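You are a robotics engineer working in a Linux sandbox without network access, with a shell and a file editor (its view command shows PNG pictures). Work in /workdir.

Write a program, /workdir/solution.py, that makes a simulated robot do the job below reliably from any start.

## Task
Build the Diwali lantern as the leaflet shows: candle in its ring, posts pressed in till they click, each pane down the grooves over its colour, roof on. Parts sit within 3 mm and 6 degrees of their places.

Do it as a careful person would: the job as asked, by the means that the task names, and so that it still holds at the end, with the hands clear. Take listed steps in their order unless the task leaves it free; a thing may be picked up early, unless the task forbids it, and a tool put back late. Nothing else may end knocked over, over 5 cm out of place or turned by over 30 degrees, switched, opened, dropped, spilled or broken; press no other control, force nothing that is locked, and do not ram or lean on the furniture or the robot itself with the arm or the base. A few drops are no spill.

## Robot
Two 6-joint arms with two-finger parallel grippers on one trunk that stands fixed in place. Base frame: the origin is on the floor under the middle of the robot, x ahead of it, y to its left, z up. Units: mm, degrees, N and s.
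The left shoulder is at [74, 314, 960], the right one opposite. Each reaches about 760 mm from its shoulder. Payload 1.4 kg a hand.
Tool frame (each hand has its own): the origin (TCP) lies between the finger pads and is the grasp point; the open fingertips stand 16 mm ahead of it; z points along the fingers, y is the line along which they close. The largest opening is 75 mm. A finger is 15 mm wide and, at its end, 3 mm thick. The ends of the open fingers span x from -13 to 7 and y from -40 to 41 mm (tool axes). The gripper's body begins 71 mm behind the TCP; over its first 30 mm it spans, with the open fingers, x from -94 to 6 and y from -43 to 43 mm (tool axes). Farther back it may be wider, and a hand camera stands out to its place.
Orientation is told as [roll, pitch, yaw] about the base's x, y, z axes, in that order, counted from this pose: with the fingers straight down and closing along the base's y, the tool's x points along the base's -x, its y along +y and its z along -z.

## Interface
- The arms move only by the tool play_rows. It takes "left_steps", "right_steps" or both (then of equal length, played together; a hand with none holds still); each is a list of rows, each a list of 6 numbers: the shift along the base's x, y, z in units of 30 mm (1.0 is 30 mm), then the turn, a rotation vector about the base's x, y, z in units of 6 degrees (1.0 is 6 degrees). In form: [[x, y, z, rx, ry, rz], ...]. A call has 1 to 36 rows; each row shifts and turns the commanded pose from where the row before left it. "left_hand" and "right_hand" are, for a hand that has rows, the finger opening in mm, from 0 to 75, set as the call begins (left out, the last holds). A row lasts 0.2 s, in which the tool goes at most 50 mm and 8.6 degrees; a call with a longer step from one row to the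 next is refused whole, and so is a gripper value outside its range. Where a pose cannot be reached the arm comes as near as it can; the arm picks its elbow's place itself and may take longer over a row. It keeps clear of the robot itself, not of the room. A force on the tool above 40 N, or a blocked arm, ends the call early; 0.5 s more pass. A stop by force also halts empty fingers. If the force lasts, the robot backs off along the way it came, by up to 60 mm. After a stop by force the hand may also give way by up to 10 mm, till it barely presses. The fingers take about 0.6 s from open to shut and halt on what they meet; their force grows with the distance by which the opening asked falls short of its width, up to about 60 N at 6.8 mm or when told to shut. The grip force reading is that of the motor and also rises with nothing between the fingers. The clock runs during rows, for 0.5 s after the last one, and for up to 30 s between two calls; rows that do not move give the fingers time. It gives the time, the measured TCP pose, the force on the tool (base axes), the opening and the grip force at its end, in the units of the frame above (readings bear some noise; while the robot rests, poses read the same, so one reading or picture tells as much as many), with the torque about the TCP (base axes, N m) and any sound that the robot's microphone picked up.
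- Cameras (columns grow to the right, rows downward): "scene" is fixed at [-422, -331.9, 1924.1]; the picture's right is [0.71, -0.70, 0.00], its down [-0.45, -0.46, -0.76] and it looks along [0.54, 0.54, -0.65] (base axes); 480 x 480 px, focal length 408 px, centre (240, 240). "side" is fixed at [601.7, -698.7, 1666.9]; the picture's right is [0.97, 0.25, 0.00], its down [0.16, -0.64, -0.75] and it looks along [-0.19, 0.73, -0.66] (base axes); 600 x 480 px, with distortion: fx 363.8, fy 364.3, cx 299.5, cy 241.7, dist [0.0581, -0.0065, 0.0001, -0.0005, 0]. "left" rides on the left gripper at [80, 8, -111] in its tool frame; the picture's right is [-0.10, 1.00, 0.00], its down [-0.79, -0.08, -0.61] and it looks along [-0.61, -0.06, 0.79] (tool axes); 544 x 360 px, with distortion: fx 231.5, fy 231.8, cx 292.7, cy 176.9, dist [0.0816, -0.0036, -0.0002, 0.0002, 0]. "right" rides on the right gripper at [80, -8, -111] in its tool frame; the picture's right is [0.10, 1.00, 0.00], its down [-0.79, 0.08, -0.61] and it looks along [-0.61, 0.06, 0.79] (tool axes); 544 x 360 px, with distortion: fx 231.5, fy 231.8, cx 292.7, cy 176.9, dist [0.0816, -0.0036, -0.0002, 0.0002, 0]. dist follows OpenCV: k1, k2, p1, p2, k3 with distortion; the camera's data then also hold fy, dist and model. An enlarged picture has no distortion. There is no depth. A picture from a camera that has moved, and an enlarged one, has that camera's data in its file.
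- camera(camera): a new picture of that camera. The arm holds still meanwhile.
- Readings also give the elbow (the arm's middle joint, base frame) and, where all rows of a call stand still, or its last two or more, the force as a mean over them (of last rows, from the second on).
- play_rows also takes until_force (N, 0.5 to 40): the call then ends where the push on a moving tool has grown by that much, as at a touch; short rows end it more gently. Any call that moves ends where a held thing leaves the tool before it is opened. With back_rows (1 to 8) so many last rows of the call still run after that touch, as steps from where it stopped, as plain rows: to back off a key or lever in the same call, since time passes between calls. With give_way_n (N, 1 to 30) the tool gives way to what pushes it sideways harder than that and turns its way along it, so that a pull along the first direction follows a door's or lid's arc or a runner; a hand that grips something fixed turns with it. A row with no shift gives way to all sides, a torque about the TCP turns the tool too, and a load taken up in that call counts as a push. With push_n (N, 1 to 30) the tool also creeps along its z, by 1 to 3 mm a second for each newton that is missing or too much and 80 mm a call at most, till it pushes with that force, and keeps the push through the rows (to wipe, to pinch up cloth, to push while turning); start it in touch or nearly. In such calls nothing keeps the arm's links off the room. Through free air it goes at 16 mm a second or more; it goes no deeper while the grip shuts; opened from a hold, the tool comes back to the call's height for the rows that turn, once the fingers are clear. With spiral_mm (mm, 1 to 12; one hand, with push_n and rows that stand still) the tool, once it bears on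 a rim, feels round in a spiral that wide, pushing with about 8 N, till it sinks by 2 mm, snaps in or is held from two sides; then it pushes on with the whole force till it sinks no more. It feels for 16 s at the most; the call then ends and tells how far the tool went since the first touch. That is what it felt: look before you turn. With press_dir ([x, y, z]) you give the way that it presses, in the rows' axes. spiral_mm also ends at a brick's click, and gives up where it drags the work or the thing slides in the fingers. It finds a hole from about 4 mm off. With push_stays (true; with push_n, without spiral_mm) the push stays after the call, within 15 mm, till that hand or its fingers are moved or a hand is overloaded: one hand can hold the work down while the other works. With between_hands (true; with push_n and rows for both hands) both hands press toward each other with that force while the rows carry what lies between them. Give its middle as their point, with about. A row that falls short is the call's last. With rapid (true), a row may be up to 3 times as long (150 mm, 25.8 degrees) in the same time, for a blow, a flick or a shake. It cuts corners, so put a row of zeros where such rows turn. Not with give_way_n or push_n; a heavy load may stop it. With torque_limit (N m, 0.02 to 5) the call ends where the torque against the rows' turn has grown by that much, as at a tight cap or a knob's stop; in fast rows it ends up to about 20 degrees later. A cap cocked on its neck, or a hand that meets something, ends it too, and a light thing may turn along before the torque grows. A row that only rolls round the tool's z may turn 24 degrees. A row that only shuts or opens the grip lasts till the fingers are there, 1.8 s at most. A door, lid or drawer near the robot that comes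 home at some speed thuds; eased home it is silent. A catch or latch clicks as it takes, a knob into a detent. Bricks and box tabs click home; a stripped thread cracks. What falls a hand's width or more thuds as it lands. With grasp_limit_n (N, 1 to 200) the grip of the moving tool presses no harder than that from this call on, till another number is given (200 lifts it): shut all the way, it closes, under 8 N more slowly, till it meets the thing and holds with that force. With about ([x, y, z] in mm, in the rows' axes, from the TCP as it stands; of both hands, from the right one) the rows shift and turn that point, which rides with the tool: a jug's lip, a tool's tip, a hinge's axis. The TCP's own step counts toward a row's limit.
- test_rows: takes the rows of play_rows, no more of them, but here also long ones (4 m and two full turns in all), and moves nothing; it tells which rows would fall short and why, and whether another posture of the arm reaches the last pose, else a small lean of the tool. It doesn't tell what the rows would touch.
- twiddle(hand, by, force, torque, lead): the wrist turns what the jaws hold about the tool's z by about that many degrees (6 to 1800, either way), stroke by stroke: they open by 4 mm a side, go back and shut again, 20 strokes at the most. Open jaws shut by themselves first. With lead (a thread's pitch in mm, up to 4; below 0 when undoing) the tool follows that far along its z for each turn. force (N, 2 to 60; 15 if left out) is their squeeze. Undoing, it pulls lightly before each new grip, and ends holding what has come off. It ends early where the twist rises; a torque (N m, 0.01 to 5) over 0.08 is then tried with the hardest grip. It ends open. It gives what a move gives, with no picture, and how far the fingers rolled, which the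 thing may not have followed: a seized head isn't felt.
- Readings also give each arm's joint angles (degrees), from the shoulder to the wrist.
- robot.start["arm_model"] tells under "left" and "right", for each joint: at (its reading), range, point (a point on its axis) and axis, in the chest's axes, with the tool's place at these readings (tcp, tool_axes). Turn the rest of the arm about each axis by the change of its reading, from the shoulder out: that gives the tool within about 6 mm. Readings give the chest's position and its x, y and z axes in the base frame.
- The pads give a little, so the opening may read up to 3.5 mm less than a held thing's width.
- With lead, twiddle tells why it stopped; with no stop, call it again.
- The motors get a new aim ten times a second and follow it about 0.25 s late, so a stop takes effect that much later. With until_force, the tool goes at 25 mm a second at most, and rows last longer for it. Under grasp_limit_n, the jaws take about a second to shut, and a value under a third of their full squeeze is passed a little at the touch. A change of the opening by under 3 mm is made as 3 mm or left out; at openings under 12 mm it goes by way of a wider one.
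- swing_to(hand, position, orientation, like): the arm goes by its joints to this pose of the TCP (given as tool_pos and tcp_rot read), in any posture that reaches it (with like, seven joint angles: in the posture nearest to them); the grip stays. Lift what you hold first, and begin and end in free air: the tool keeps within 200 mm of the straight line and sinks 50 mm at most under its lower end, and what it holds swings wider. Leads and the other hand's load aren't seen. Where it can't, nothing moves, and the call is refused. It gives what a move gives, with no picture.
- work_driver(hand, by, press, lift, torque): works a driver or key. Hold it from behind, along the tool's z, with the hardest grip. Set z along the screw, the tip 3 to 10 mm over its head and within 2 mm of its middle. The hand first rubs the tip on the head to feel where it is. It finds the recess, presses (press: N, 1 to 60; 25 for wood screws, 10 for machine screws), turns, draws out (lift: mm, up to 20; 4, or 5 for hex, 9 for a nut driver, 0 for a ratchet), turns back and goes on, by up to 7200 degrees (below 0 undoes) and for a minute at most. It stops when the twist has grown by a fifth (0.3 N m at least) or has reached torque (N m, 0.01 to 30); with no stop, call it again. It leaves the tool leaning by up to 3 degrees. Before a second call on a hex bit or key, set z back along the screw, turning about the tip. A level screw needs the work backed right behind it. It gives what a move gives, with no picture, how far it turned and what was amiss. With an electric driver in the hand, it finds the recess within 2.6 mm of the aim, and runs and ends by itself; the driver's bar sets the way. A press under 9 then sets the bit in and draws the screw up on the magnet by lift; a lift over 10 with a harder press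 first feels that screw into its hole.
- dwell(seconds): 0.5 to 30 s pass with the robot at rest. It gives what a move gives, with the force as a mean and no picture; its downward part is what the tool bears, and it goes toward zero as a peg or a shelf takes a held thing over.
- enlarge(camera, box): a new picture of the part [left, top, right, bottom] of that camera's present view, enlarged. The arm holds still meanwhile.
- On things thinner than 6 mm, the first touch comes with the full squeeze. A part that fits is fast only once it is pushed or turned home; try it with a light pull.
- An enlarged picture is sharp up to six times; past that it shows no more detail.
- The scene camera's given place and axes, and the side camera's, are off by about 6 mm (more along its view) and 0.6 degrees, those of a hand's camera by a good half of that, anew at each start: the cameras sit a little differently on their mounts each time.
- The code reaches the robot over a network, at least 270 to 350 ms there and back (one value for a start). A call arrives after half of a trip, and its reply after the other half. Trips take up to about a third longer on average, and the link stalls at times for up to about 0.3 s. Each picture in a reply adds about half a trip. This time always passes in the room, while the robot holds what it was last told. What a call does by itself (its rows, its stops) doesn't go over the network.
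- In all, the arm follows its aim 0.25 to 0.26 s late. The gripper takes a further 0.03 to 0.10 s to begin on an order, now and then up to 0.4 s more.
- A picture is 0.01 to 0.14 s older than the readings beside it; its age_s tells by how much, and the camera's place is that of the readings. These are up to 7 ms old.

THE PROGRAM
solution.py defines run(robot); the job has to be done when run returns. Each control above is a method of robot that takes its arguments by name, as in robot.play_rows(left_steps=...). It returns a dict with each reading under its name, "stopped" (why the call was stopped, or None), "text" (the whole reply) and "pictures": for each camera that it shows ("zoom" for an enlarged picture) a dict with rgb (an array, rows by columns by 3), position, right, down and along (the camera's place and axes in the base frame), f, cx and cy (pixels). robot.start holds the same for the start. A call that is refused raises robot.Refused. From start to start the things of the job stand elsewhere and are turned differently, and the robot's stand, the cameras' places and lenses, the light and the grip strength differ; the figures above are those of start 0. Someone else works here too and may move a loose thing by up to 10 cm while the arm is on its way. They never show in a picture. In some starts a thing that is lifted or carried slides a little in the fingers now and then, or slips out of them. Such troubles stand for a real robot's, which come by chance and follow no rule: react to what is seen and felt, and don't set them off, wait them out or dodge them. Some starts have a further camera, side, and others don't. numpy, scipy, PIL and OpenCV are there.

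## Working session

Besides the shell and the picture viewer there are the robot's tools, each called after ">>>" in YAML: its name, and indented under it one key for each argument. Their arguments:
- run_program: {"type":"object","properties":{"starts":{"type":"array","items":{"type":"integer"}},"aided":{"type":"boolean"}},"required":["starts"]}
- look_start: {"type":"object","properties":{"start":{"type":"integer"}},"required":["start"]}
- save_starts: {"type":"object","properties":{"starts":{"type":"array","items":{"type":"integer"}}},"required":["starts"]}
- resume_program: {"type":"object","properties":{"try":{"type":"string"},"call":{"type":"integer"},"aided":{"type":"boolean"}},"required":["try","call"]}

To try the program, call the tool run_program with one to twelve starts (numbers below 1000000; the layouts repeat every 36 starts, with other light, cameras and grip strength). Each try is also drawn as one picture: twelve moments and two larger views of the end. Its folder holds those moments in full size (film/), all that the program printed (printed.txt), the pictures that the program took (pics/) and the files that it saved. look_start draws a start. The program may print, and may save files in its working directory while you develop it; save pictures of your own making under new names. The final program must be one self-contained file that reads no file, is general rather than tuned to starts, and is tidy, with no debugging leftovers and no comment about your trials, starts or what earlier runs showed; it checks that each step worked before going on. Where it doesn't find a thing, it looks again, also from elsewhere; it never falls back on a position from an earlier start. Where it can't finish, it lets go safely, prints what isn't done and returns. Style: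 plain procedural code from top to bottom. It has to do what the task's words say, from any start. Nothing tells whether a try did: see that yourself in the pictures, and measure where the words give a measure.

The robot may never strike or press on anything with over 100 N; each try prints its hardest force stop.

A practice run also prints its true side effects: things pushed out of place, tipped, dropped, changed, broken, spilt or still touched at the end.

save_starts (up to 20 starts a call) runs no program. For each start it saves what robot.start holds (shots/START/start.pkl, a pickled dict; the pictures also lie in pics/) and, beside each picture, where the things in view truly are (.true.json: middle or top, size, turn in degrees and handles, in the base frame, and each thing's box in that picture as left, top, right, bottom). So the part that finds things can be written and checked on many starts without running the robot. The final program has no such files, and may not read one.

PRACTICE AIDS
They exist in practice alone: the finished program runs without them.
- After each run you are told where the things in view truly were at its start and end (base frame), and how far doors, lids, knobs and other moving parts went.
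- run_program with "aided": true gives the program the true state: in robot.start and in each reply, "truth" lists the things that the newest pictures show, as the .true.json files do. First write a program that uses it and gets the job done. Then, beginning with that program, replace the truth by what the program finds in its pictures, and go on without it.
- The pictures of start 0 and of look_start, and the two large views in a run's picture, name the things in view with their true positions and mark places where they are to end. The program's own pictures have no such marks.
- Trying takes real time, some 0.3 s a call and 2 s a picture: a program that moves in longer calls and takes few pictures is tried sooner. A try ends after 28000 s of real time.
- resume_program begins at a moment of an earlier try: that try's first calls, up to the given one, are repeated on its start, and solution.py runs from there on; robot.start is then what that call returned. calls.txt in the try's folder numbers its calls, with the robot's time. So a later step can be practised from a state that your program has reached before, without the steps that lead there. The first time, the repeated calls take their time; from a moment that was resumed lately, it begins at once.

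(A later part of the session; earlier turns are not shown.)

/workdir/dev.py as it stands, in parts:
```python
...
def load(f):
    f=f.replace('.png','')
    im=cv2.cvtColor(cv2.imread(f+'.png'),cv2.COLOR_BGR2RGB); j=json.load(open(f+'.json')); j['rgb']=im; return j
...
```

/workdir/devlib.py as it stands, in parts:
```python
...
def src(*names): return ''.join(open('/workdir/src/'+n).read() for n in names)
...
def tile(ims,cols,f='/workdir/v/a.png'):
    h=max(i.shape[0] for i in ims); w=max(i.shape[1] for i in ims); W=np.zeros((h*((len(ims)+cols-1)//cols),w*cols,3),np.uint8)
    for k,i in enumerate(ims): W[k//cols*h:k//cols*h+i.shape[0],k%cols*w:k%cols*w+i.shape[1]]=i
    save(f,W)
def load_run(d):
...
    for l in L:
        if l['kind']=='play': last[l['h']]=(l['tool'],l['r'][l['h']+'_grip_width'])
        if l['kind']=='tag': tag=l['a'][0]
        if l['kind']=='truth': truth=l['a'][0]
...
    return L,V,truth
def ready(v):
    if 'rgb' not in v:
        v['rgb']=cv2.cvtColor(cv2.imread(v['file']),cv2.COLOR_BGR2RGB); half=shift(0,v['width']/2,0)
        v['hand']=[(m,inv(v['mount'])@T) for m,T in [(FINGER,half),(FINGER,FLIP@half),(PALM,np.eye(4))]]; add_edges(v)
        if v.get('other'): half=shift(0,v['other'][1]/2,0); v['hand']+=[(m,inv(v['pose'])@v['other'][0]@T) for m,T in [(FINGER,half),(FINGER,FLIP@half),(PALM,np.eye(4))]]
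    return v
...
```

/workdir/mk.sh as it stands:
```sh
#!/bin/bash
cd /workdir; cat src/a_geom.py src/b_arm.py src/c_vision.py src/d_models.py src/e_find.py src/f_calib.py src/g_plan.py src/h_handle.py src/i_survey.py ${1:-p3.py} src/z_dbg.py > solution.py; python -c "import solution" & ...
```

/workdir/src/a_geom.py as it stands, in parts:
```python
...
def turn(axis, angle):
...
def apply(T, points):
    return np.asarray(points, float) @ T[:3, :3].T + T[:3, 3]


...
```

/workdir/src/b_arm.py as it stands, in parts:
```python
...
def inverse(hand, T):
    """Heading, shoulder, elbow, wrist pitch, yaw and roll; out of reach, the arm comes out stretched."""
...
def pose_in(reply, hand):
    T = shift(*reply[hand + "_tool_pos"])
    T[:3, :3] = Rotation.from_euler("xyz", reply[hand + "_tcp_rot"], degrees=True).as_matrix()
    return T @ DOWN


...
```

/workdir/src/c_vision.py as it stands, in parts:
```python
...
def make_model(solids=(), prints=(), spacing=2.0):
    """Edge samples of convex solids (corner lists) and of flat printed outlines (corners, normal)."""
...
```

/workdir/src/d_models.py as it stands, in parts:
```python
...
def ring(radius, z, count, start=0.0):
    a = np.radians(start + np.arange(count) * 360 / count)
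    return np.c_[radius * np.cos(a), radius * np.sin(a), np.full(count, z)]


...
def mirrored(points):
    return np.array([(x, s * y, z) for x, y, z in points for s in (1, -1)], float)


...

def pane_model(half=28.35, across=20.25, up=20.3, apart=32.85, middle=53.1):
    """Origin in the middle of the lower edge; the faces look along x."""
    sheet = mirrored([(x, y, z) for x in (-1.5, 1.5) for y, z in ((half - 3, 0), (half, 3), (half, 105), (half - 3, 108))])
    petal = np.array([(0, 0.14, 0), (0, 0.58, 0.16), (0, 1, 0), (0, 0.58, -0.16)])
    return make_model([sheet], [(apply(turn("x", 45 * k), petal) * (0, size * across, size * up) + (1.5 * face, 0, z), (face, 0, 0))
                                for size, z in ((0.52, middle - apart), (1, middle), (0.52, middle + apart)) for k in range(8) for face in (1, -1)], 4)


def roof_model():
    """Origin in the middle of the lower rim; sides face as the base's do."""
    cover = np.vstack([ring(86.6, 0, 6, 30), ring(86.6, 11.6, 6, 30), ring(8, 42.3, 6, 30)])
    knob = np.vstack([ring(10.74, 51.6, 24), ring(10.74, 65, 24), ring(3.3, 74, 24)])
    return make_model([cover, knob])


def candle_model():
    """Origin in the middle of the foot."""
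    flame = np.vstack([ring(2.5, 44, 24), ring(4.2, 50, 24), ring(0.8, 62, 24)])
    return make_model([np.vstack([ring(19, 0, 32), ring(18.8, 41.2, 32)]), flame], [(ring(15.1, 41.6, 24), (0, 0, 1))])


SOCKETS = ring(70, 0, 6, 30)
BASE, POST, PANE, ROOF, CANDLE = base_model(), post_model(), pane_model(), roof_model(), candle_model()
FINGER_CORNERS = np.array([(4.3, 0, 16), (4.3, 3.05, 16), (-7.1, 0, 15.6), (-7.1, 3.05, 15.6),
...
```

```bash
cd /workdir && ls runs runs/020* | head -80 && cat devlib.py show.py t40.py t29.py t34.py lay.py
```

```text
runs:
003_start0
004_start0
005_start0
005_start4
006_start0
006_start19
006_start26
006_start6
007_start6
008_start19
008_start6
009_start4
009_start6
010_start6
011_start0
011_start11
011_start15
011_start25
011_start27
011_start29
011_start3
011_start7
012_start27
013_start0
014_start0
015_start0
016_start0
017_start0
018_start0
019_start0
020_start13
020_start15
020_start25
020_start27
020_start29
020_start4

runs/020_start13:
calls.txt
film
film.png
log.pkl
pics
printed.txt
solution.py

runs/020_start15:
calls.txt
film
film.png
log.pkl
pics
printed.txt
solution.py

runs/020_start25:
calls.txt
film
film.png
log.pkl
pics
printed.txt
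solution.py

runs/020_start27:
calls.txt
film
film.png
log.pkl
pics
printed.txt
solution.py

runs/020_start29:
calls.txt
film
film.png
log.pkl
pics
import sys,json,pickle,glob,os
def src(*names): return ''.join(open('/workdir/src/'+n).read() for n in names)
def view_from(f):
    f=f.replace('.png',''); j=json.load(open(f+'.json')); rgb=cv2.cvtColor(cv2.imread(f+'.png'),cv2.COLOR_BGR2RGB)
    if 'dist' in j:
        K=np.array([[j['f'],0,j['cx']],[0,j['fy'],j['cy']],[0,0,1]]); K2=K.copy(); K2[1,1]=K[0,0]; rgb=cv2.undistort(rgb,K,np.array(j['dist']),None,K2)
    T=np.eye(4); u,_,v=np.linalg.svd(np.array([j['right'],j['down'],j['along']]).T); T[:3,:3]=u@v; T[:3,3]=j['position']
    V=dict(rgb=rgb,pose=T,f=j['f'],centre=np.array([j['cx'],j['cy']]),hand=[]); add_edges(V); return V
def draw(view,items,s=2,others=()):
    im=cv2.resize(view['rgb'],None,fx=s,fy=s,interpolation=cv2.INTER_CUBIC)
    for m,T,*col in items:
        p,d=visible(view,m,T,others)
        if not len(p): continue
        uv,n=outline(view,T,p,d); g,c=nearest_edges(view,uv,n,1.5)
        for q,nn,gg,cc in zip(uv,n,g,c):
            t=np.array([nn[1],-nn[0]])*1.5/s; a,b=[tuple((((q+k*t)+.5)*s*16-8).astype(int).tolist()) for k in(-1,1)]
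            cv2.line(im,a,b,col[0] if col else ((0,255,255) if abs(gg)<1 and cc>.2 else (0,0,255)),1,cv2.LINE_AA,4)
    return im
def save(f,im): cv2.imwrite(f,cv2.cvtColor(np.clip(im,0,255).astype(np.uint8),cv2.COLOR_RGB2BGR))
def tile(ims,cols,f='/workdir/v/a.png'):
    h=max(i.shape[0] for i in ims); w=max(i.shape[1] for i in ims); W=np.zeros((h*((len(ims)+cols-1)//cols),w*cols,3),np.uint8)
    for k,i in enumerate(ims): W[k//cols*h:k//cols*h+i.shape[0],k%cols*w:k%cols*w+i.shape[1]]=i
    save(f,W)
def load_run(d):
    L=pickle.load(open(d+'/log.pkl','rb')); fs=sorted(glob.glob(d+'/pics/*_zoom.png'),key=lambda f:int(os.path.basename(f).split('_')[0])); V=[]; tag=None; truth=None; last={}
    for l in L:
        if l['kind']=='play': last[l['h']]=(l['tool'],l['r'][l['h']+'_grip_width'])
        if l['kind']=='tag': tag=l['a'][0]
        if l['kind']=='truth': truth=l['a'][0]
        if l['kind']=='look': V.append(dict(l,other=last.get('left' if l['h']=='right' else 'right'),tag=tag,file=fs[len(V)],f=float(l['f'])))
    return L,V,truth
def ready(v):
    if 'rgb' not in v:
        v['rgb']=cv2.cvtColor(cv2.imread(v['file']),cv2.COLOR_BGR2RGB); half=shift(0,v['width']/2,0)
        v['hand']=[(m,inv(v['mount'])@T) for m,T in [(FINGER,half),(FINGER,FLIP@half),(PALM,np.eye(4))]]; add_edges(v)
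        if v.get('other'): half=shift(0,v['other'][1]/2,0); v['hand']+=[(m,inv(v['pose'])@v['other'][0]@T) for m,T in [(FINGER,half),(FINGER,FLIP@half),(PALM,np.eye(4))]]
    return v
def pairs(kind,runs,every=1):
    out=[]
    for r in runs:
      for d in sorted(glob.glob('runs/'+r+'*')):
        L,V,truth=load_run(d); M=[l['a'] for l in L if l['kind']=='measure']
        todo=[(a,b) for a,b in zip(M[::2],M[1::2]) if a[0]==kind and min(a[5],b[5])>.5 and b[4]>.4][::every]
        for a,b in todo:
            out.append(dict(run=d,ids=(a[1],b[1]),views=[dict(ready(dict(V[m[1]])),pose=inv(m[3])@V[m[1]]['pose']) for m in (a,b)],T=inv(a[3])@a[2],T0=inv(a[3])@a[2]))
            for v in out[-1]['views']: del v['field']
    return out
def things(t,n): return sorted([x for x in t if n in x['name']],key=lambda t:t['centre'])
def paramfit(fn,p,items,rounds=4,prior=2.0,trust=(15,15,15,4,4,4),radius=0.7):
    """items: dicts with views (list), T"""
    from scipy.spatial import cKDTree
    p=dict(p); names=list(p)
    for r in range(rounds):
        M=fn(**p); D=[]
        for n in names:
            S=fn(**dict(p,**{n:p[n]+1e-3}))['samples']; key=lambda s:np.c_[s[:,:3],abs(s[:,3:6])]
            dd,i=cKDTree(key(S)).query(key(M['samples'])); D.append(np.where(dd[:,None]<.06,(S[i,:3]-M['samples'][:,:3])/1e-3,0))
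        tree=cKDTree(M['samples'][:,:6]); H=np.eye(len(names))/prior**2; g=np.zeros(len(names)); sh=[]
        for it in items:
            tr=np.array(it.get('trust',trust),float)
            it['T'],s,_=fit(it['views'],M,it['T'],tr,others=it.get('others',())); T=it['T']; sh.append(s); it['share']=s; A=0;b=0
            for v in it['views']:
                pts,dirs=visible(v,M,T,it.get('others',()))
                if len(pts)<5: continue
                idx=tree.query(np.c_[pts,dirs])[1]; uv,n=outline(v,T,pts,dirs); px=v['f']/norm(apply(T,pts.mean(0))-v['pose'][:3,3])
                gap,c=nearest_edges(v,uv,n,max(radius*px,1.5)); sc=max(.5*radius*px,.6); w=.25*c/(1+(gap/sc)**2)**2/sc**2
                J=[((project(v,apply(T@N,pts))-uv)*n).sum(1)/.01 for N in pose_of(.01*np.eye(6))]+[((project(v,apply(T,pts+.01*d[idx]))-uv)*n).sum(1)/.01 for d in D]
                J=np.array(J).T; A=A+J.T@(J*w[:,None]); b=b+J.T@(w*gap)
            if np.ndim(A)==0: continue
            K=A[6:,:6]@inv(A[:6,:6]+np.diag(1/tr**2)); H+=A[6:,6:]-K@A[:6,6:]; g+=b[6:]-K@b[:6]
        dx=np.linalg.solve(H,g)*1.3
        for n,d in zip(names,dx): p[n]+=d
        print(' '.join('%s=%.2f'%(n,p[n]) for n in names),'share %.2f'%np.mean(sh))
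    print('sd',np.sqrt(np.diag(inv(H))).round(2)); return p
import sys,pickle,numpy as np,glob
np.set_printoptions(precision=1,suppress=True,linewidth=200)
exec(open('/workdir/src/a_geom.py').read())
d=sorted(glob.glob('/workdir/runs/'+sys.argv[1]+'*'))[-1]; kinds=sys.argv[2].split(',') if len(sys.argv)>2 else None
L=pickle.load(open(d+'/log.pkl','rb')); n=0
def f(a):
    if isinstance(a,np.ndarray) and a.shape==(4,4): return 'P(%.1f %.1f %.1f y%.1f l%.1f)'%(*a[:3,3],yaw_of(a),lean_of(a))
    if isinstance(a,np.ndarray): return str(a.round(2)) if a.size<20 else '[%d rms %.2f]'%(a.size,np.sqrt((a**2).mean()))
    if isinstance(a,float): return '%.2f'%a
    return str(a)[:200]
lo,hi=(int(sys.argv[3]),int(sys.argv[4])) if len(sys.argv)>4 else (0,10**9)
for l in L:
    k=l['kind']
    if k in('play','look'): n+=1
    if not lo<=n<=hi: continue
    if k=='play':
        r=l['r']; h=l['h']
        if (kinds and 'play' in kinds) or r['stopped'] or 'heard' in r['text'] or 'out of reach' in r['text']:
            print(n,'play',h,'t%.0f'%r['time_s'],l['tool'][:3,3],'F',np.array(r[h+'_ft_force']),'w',r[h+'_grip_width'],r['stopped'],[x for x in r['text'].splitlines() if x.startswith('heard') or 'out of reach' in x])
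    elif k=='look':
        if kinds and 'look' in kinds: print(n,'look',l['h'],l['id'])
    elif k not in('truth','tag') and (not kinds or k in kinds or 'all' in kinds): print(n,k,*[f(a) for a in l['a']])
exec(open('devlib.py').read()); exec(src('a_geom.py','b_arm.py','c_vision.py','d_models.py','e_find.py','g_plan.py','z_dbg.py'))
d=sorted(glob.glob('runs/'+sys.argv[1]+'*'))[-1]; L,V,truth=load_run(d)
ids=[int(a) for a in sys.argv[3:]]
ims=[]
for i in ids:
    im=ready(V[i])['rgb'].copy(); cv2.putText(im,str(i)+V[i]['h'][0],(3,16),0,.6,(0,255,255),2); ims.append(im)
tile(ims,int(sys.argv[2]))
exec(open('devlib.py').read()); exec(src('a_geom.py','b_arm.py','c_vision.py','d_models.py','e_find.py','f_calib.py','z_dbg.py'))
import time
np.set_printoptions(precision=0,suppress=True,linewidth=220)
res=pickle.load(open('v/cal3.pkl','rb')); ims=[]
for d,R in res.items():
    t=R['truth']; b=things(t,'base')[0]; B=standing(*b['centre'][:2],767,b['yaw']); T=R['base']; T=T@turn('z',60*round((b['yaw']-yaw_of(T))/60)); G=T@inv(B); z=T[2,3]-14
    W=[ready(v) for v in R['V'] if v['tag']=='survey']; t0=time.time()
    for name,pat,zz,yaws in [('post',POST_LOOKS,z+14,(0,)),('candle',CANDLE_LOOKS,z,(0,)),('roof',ROOF_LOOKS,z,range(0,60,15))]+[(c,pane_looks(c),z,(0,)) for c in HUES]:
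        P=apply(G,[x['centre'] for x in things(t,name)])[:,:2]; F=scan(W,pat,zz,yaws,3.0 if name!='roof' else 6.0,apart=30 if name!='roof' else 100,most=len(P)+2)
        print(d[9:],name,' '.join('%.2f/%.0f'%(s,norm(P-T[:2,3],axis=1).min()) for s,T in F),end=' | ')
    print('%.1fs'%(time.time()-t0))
    if d[-3:] in('t27','rt7'): ims+=[v['rgb'] for v in W]
    for v in W: v.clear()
tile(ims,3)
exec(open('devlib.py').read()); exec(src('a_geom.py','b_arm.py','c_vision.py','d_models.py','e_find.py','f_calib.py','g_plan.py','z_dbg.py'))
from lay import layout
import time
for h in HANDS: ARMS[h]=dict(offset=np.zeros(6))
def sim(x0,y0,bx,by,dyaw=0,flip=False):
    PARTS.clear(); yaw=bearing('right',(bx,by))+dyaw; B=standing(bx,by,767,yaw)
    PARTS.append(dict(kind='base',pose=B)); PARTS.append(dict(kind='candle',pose=B))
    posts=[dict(kind='post',pose=standing(x0+a,y0+b,767,0)@turn('z',30)) for a in(-70,0,70) for b in(230,170)]
    panes=[dict(kind='pane',pose=standing(x0-125+50*k,y0-165,753,0),c=c) for k,c in enumerate((0,1,2,1,0,2))]
    PARTS.extend(posts+panes); S=[B@shift(*s)@turn('z',0) for s in SOCKETS]; S.sort(key=lambda T:-norm(T[:2,3]-(60,300))); o=[];o2=[]
    for p,g in zip(posts,S):
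        r,t,a,b=plan_carry('left',p,g,30,80); o.append('%d/%d'%(r,t)); p['pose']=g
    free=list(range(6))
    for p in panes:
        ks=sorted([k for k in free if k%3==p['c']],key=lambda k:norm((B@turn('z',60*k)@shift(60,0,0))[:2,3]-(60,-300)),reverse=flip); k=ks[0]; free.remove(k); g=B@turn('z',60*k)@shift(60.6,0,0)
        r,t,a,b=plan_carry('right',p,shift(0,0,35)@g,35,90); o2.append('%d/%d'%(r,t)); p['pose']=g
    return ' '.join(o)+' | '+' '.join(o2)
if __name__=='__main__':
  for x0 in(371,421,471,521):
    for y0 in(-121,-21,79):
        bx=max(340,x0-85); by=np.clip(0,y0-35,y0+50); t0=time.time(); print(x0,y0,(bx,int(by)),sim(x0,y0,bx,by),'%.0fs'%(time.time()-t0))
import json,glob,numpy as np
def layout(s):
    T={}
    for f in glob.glob(f'shots/{s}/pics/*.true.json'):
        for t in json.load(open(f))['things']: T[(t['name'],tuple(t['centre']))]=t
    T=[T[k] for k in sorted(T,key=lambda k:k[1])]
    g=lambda n:[t for t in T if n in t['name']]
    return dict(base=g('base')[0],roof=g('roof')[0],candle=g('candle')[0],posts=g('post'),panes=g('pane'))
```

View /workdir/start0/pics/000_side.png

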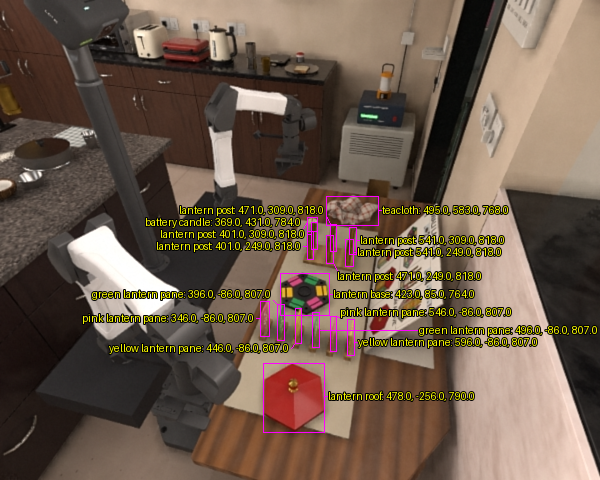

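```bash
cd /workdir && python - <<'E'
import re
s=open('src/d_models.py').read()
old=s[s.index('def pane_model'):s.index('def roof_model')]
new='''def pane_model():
    """Origin in the middle of the lower edge; the faces look along x."""
    sheet = mirrored([(x, y, z) for x in (-1.7, 1.7) for y, z in ((25.4, 0), (28.1, 2.7), (28.1, 104.3), (25.4, 107))])
    petal = np.array([(0, 0.133, 0), (0, 0.575, 0.154), (0, 1, 0), (0, 0.575, -0.154)])
    flowers = [(apply(turn("x", 45 * k), petal) * size + (1.7 * face, 0, z), (face, 0, 0))
               for size, z in ((10.5, 20.75), (20.27, 53.15), (10.5, 85.55)) for k in range(8) for face in (1, -1)]
    return make_model([sheet], flowers, 4)


'''
s=s.replace(old,new)
old=s[s.index('def candle_model'):s.index('SOCKETS =')]
new='''def candle_model():
    """Origin in the middle of the foot."""
    shoulder = [ring(16.85 + 2.3 * np.cos(a), 38.7 + 2.3 * np.sin(a), 32) for a in np.linspace(0, np.pi / 2, 6)]
    flame = np.vstack([ring(2.5, 44, 24), ring(4.6, 48.3, 24), ring(0.45, 62, 24)])
    return make_model([np.vstack([ring(19.15, 0, 32)] + shoulder), flame], [(ring(15.07, 41, 24), (0, 0, 1))])


'''
s=s.replace(old,new)
open('src/d_models.py','w').write(s)
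E
cat t47.py; python show.py 020_start4 plan,land,play 0 100000 | tail -12; tail -5 runs/020_start4/printed.txt; python - <<'E'
import pickle
d=pickle.load(open('/workdir/shots/0/start.pkl','rb'))
for j in d['arm_model']['right']['joints'] if 'joints' in d['arm_model']['right'] else d['arm_model']['right']: print(j)
E
```

```text
exec(open('devlib.py').read()); exec(src('a_geom.py','b_arm.py','c_vision.py','d_models.py','e_find.py','g_plan.py','z_dbg.py'))
np.set_printoptions(precision=2,suppress=True,linewidth=200)
def report(I,M):
    for it in I:
        o=[]
        for v in it['views']:
            T,s,c=fit([v],M,it['T'],[3,3,3,2,2,2],None,.6,others=it.get('others',())); o.append('%s %.2f'%(difference(it['T'],T)[:3]@it['T'][:3,:3],s))
        print(it['run'][5:],difference(it['T0'],it['T'])[:3]@it['T'][:3,:3],'%.2f'%it['share'],*o)
if sys.argv[1]=='c':
    I=pairs('candle',['017','018','019','020'],2); print(len(I))
    def cm(r,h,f,ri,fr,fz,tr,tz):
        a=np.radians([0,18,36,54,72,90])
        body=np.vstack([ring(r,0,32)]+[ring(r-f+f*np.cos(t),h-f+f*np.sin(t),32) for t in a])
        flame=np.vstack([ring(2.5,44,24),ring(fr,fz,24),ring(tr,tz,24)])
        return make_model([body,flame],[(ring(ri,h,24),(0,0,1))])
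    p=paramfit(cm,dict(r=19.1,h=41.3,f=2.8,ri=15.1,fr=4.4,fz=49,tr=.5,tz=62),I,5); report(I,cm(**p))
if sys.argv[1]=='p':
    I=pairs('pane',['019','020_start4'],2); print(len(I))
    frame=combine([(POST,shift(*s)) for s in SOCKETS])
    for it in I: it['others']=[(frame,np.eye(4))]
    def pm(half,H,c,th,across,up,apart,middle,small,p0,p1,pw):
        sheet = mirrored([(x, y, z) for x in (-th, th) for y, z in ((half - c, 0), (half, c), (half, H-c), (half - c, H))])
        petal = np.array([(0, p0, 0), (0, p1, pw), (0, 1, 0), (0, p1, -pw)])
        return make_model([sheet], [(apply(turn("x", 45 * k), petal) * (0, size * across, size * up) + (th * face, 0, z), (face, 0, 0))
                                for size, z in ((small, middle - apart), (1, middle), (small, middle + apart)) for k in range(8) for face in (1, -1)], 4)
    p=paramfit(lambda **k:pm(**dict(k,small=k['small']/20,p0=k['p0']/20,p1=k['p1']/20,pw=k['pw']/20)),dict(half=28.35,H=108,c=3,th=1.5,across=20.25,up=20.3,apart=32.85,middle=53.1,small=10.4,p0=2.8,p1=11.6,pw=3.2),I,5)
    report(I,pm(**dict(p,small=p['small']/20,p0=p['p0']/20,p1=p['p1']/20,pw=p['pw']/20)))
357 play right t656 [450.6  33.6 992.8] F [3.1 1.7 1.5] w 56.2 None []
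357 land right 8 True [ 1.4 -0.4  0.1 -0.1  0.3 -0.5] [-0.2  1.2 -2.4  1.4 -0.   0.4] [-0.3 -0.6  0.7 -0.6  0.3 -0.2] [1 0 0 0 1 1] [ 41.3  48.3 -57.   70.7   5.8  -4.2] [ 0.  -2.8  7.3 -4.5  0.   0. ]
360 play right t659 [447.8  38.9 992.8] F [2.8 1.9 0.8] w 56.2 None []
360 land right 8 True [ 1.2  0.5 -1.5 -0.2  0.2  0.1] [-0.1  1.3 -2.1  1.1  0.1 -0.2] [-0.2 -1.1  1.2 -1.1  0.3 -0.5] [1 0 0 0 1 1] [ 41.8  48.5 -57.7  70.9   5.9  -3.7] [ 0.  -3.1  7.9 -4.8  0.   0. ]
363 play right t663 [448.2  39.2 996.6] F [ 0.7  0.2 -0.3] w 56.2 None []
363 land right 8 True [ 1.5  0.9  2.2  0.3 -0.5 -0. ] [ 0.   0.2 -0.7  0.  -0.1  0. ] [-0.1 -1.6  1.7 -1.6  0.2 -0.4] [1 0 0 0 1 1] [ 41.8  48.8 -58.3  71.3   5.8  -3.8] [ 0.  -3.4  8.4 -5.1  0.   0. ]
366 play right t667 [447.   38.7 996. ] F [-0.8 -0.8 -1.9] w 56.2 None []
366 land right 8 True [ 0.5  0.3  1.9  0.2 -0.1 -0.1] [-0.   0.3 -1.   0.5  0.   0.1] [-0.1 -1.4  1.3 -1.1  0.3 -0.4] [1 0 0 0 1 1] [ 41.8  48.7 -58.   71.2   5.8  -3.8] [ 0.  -3.2  8.2 -4.9  0.   0. ]
369 play right t671 [446.9  39.1 996.1] F [3.3 2.3 1. ] w 56.2 None []
369 land right 8 True [ 0.3  0.9  2.4  0.2 -0.2  0.1] [ 0.1  0.3 -1.1  0.5  0.  -0. ] [-0.1 -1.4  1.1 -0.9  0.3 -0.4] [1 0 0 0 1 1] [ 41.8  48.8 -58.1  71.3   5.7  -3.7] [ 0.  -3.3  8.2 -5.   0.   0. ]
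372 play right t674 [ 451.7   29.8 1021.2] F [-1.3 -1.2 -0.3] w 56.2 None ["right hand out of reach, approached as far as the arm can: row 1 (row 1: the arm can't take that pose from this posture; short by 5.0 mm and 1.0 degrees)"]
372 land right 8 True [ 5.1 -8.5 26.9  0.4 -2.3  0.2] [ -0.8   3.8 -13.8   8.   -0.7  -1.4] [-0.1 -1.2  0.9 -0.6  0.3 -0.4] [1 0 0 0 1 1] [ 41.8  48.8 -58.2  71.3   5.7  -3.6] [ 0.  -3.3  8.4 -5.   0.   0. ]
['green', 'pink', 'yellow', 'green', 'pink', 'yellow']
TROUBLE a move was cut short: out of reach
at
range
point
axis
slides
tcp
tool_axes
```

```bash
cd /workdir && python - <<'E'
import pickle
d=pickle.load(open('/workdir/shots/0/start.pkl','rb'))
print(d['arm_model']['right']['at'],d['arm_model']['right']['range'])
exec(open('src/a_geom.py').read()); exec(open('src/b_arm.py').read())
print(inverse('right',pose_in(d,'right')))
L=pickle.load(open('runs/020_start4/log.pkl','rb'))
P=[l for l in L if l['kind']=='play'][-3:]
for l in P: print(inverse('right',l['cmd']).round(1), l['r']['right_joint angles'])
print([l['a'][0].round(1) for l in L if l['kind']=='calib'])
print([l['a'] for l in L if l['kind']=='plan'][-3:])
E
```

```text
[-23.36, 6.58, 0.0, 99.79, 73.97, 90.49, -23.16] [[-148.0, 173.0], [-88.0, 118.0], [0.0, 0.0], [2.0, 175.0], [-88.0, 88.0], [2.0, 178.0], [-118.0, 118.0]]
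[-23.38200082   6.59066273   9.77168837  73.97918453  -0.47260319
 -23.18190124]
[ 41.9  46.7 -56.4  69.8   6.3  -3.9] [41.8, 48.8, 0.0, 31.3, 71.4, 84.2, -3.7]
[ 41.9  46.9 -56.6  70.1   6.2  -3.8] [41.9, 49.1, 0.0, 30.7, 71.8, 84.3, -3.7]
[ 41.1  52.6 -72.   79.3   5.   -5. ] [41.0, 52.6, 0.0, 18.0, 79.3, 84.9, -5.1]
[array([ -3.3,  -0.4,  -0.1,  -4.1,   1.6,   4.3,  -1.5,   0.8,  -0.7,
         3.3,  -1.6,  -1.8,   4.1, -33.3,   1.1,  -6.5])]
[('pane', np.float64(12.9552048657492), 35, 0, 180), ('pane', np.float64(13.809468601450387), 25, 0, 0), ('pane', np.float64(14.805508330104812), 25, 0, 0)]
```

```bash
cd /workdir && cat > t48.py <<'E'
exec(open('devlib.py').read()); exec(src('a_geom.py','b_arm.py','c_vision.py','d_models.py','e_find.py','g_plan.py','z_dbg.py'))
ims=[]
for r in sys.argv[1:]:
    d=sorted(glob.glob('runs/'+r+'*'))[-1]; L,V,truth=load_run(d)
    ims+=[ready(v)['rgb'] for v in V if v['tag']=='survey']
tile(ims,3)
E
python t48.py 020_start15 020_start27; for s in 13 15 25 27 29 4; do tail -2 runs/020_start$s/printed.txt; done
```

```text
['green', 'pink', 'yellow', 'green', 'pink', 'yellow']
TROUBLE the candle is not seen in the fingers
['green', 'pink', 'yellow', 'green', 'pink', 'yellow']
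TROUBLE the candle is not seen in the fingers
['green', 'pink', 'yellow', 'green', 'pink', 'yellow']
TROUBLE the pane would not line up
['green', 'pink', 'yellow', 'green', 'pink', 'yellow']
TROUBLE the pane is not where it was
['green', 'pink', 'yellow', 'green', 'pink', 'yellow']
TROUBLE the candle is not seen in the fingers
['green', 'pink', 'yellow', 'green', 'pink', 'yellow']
TROUBLE a move was cut short: out of reach
```

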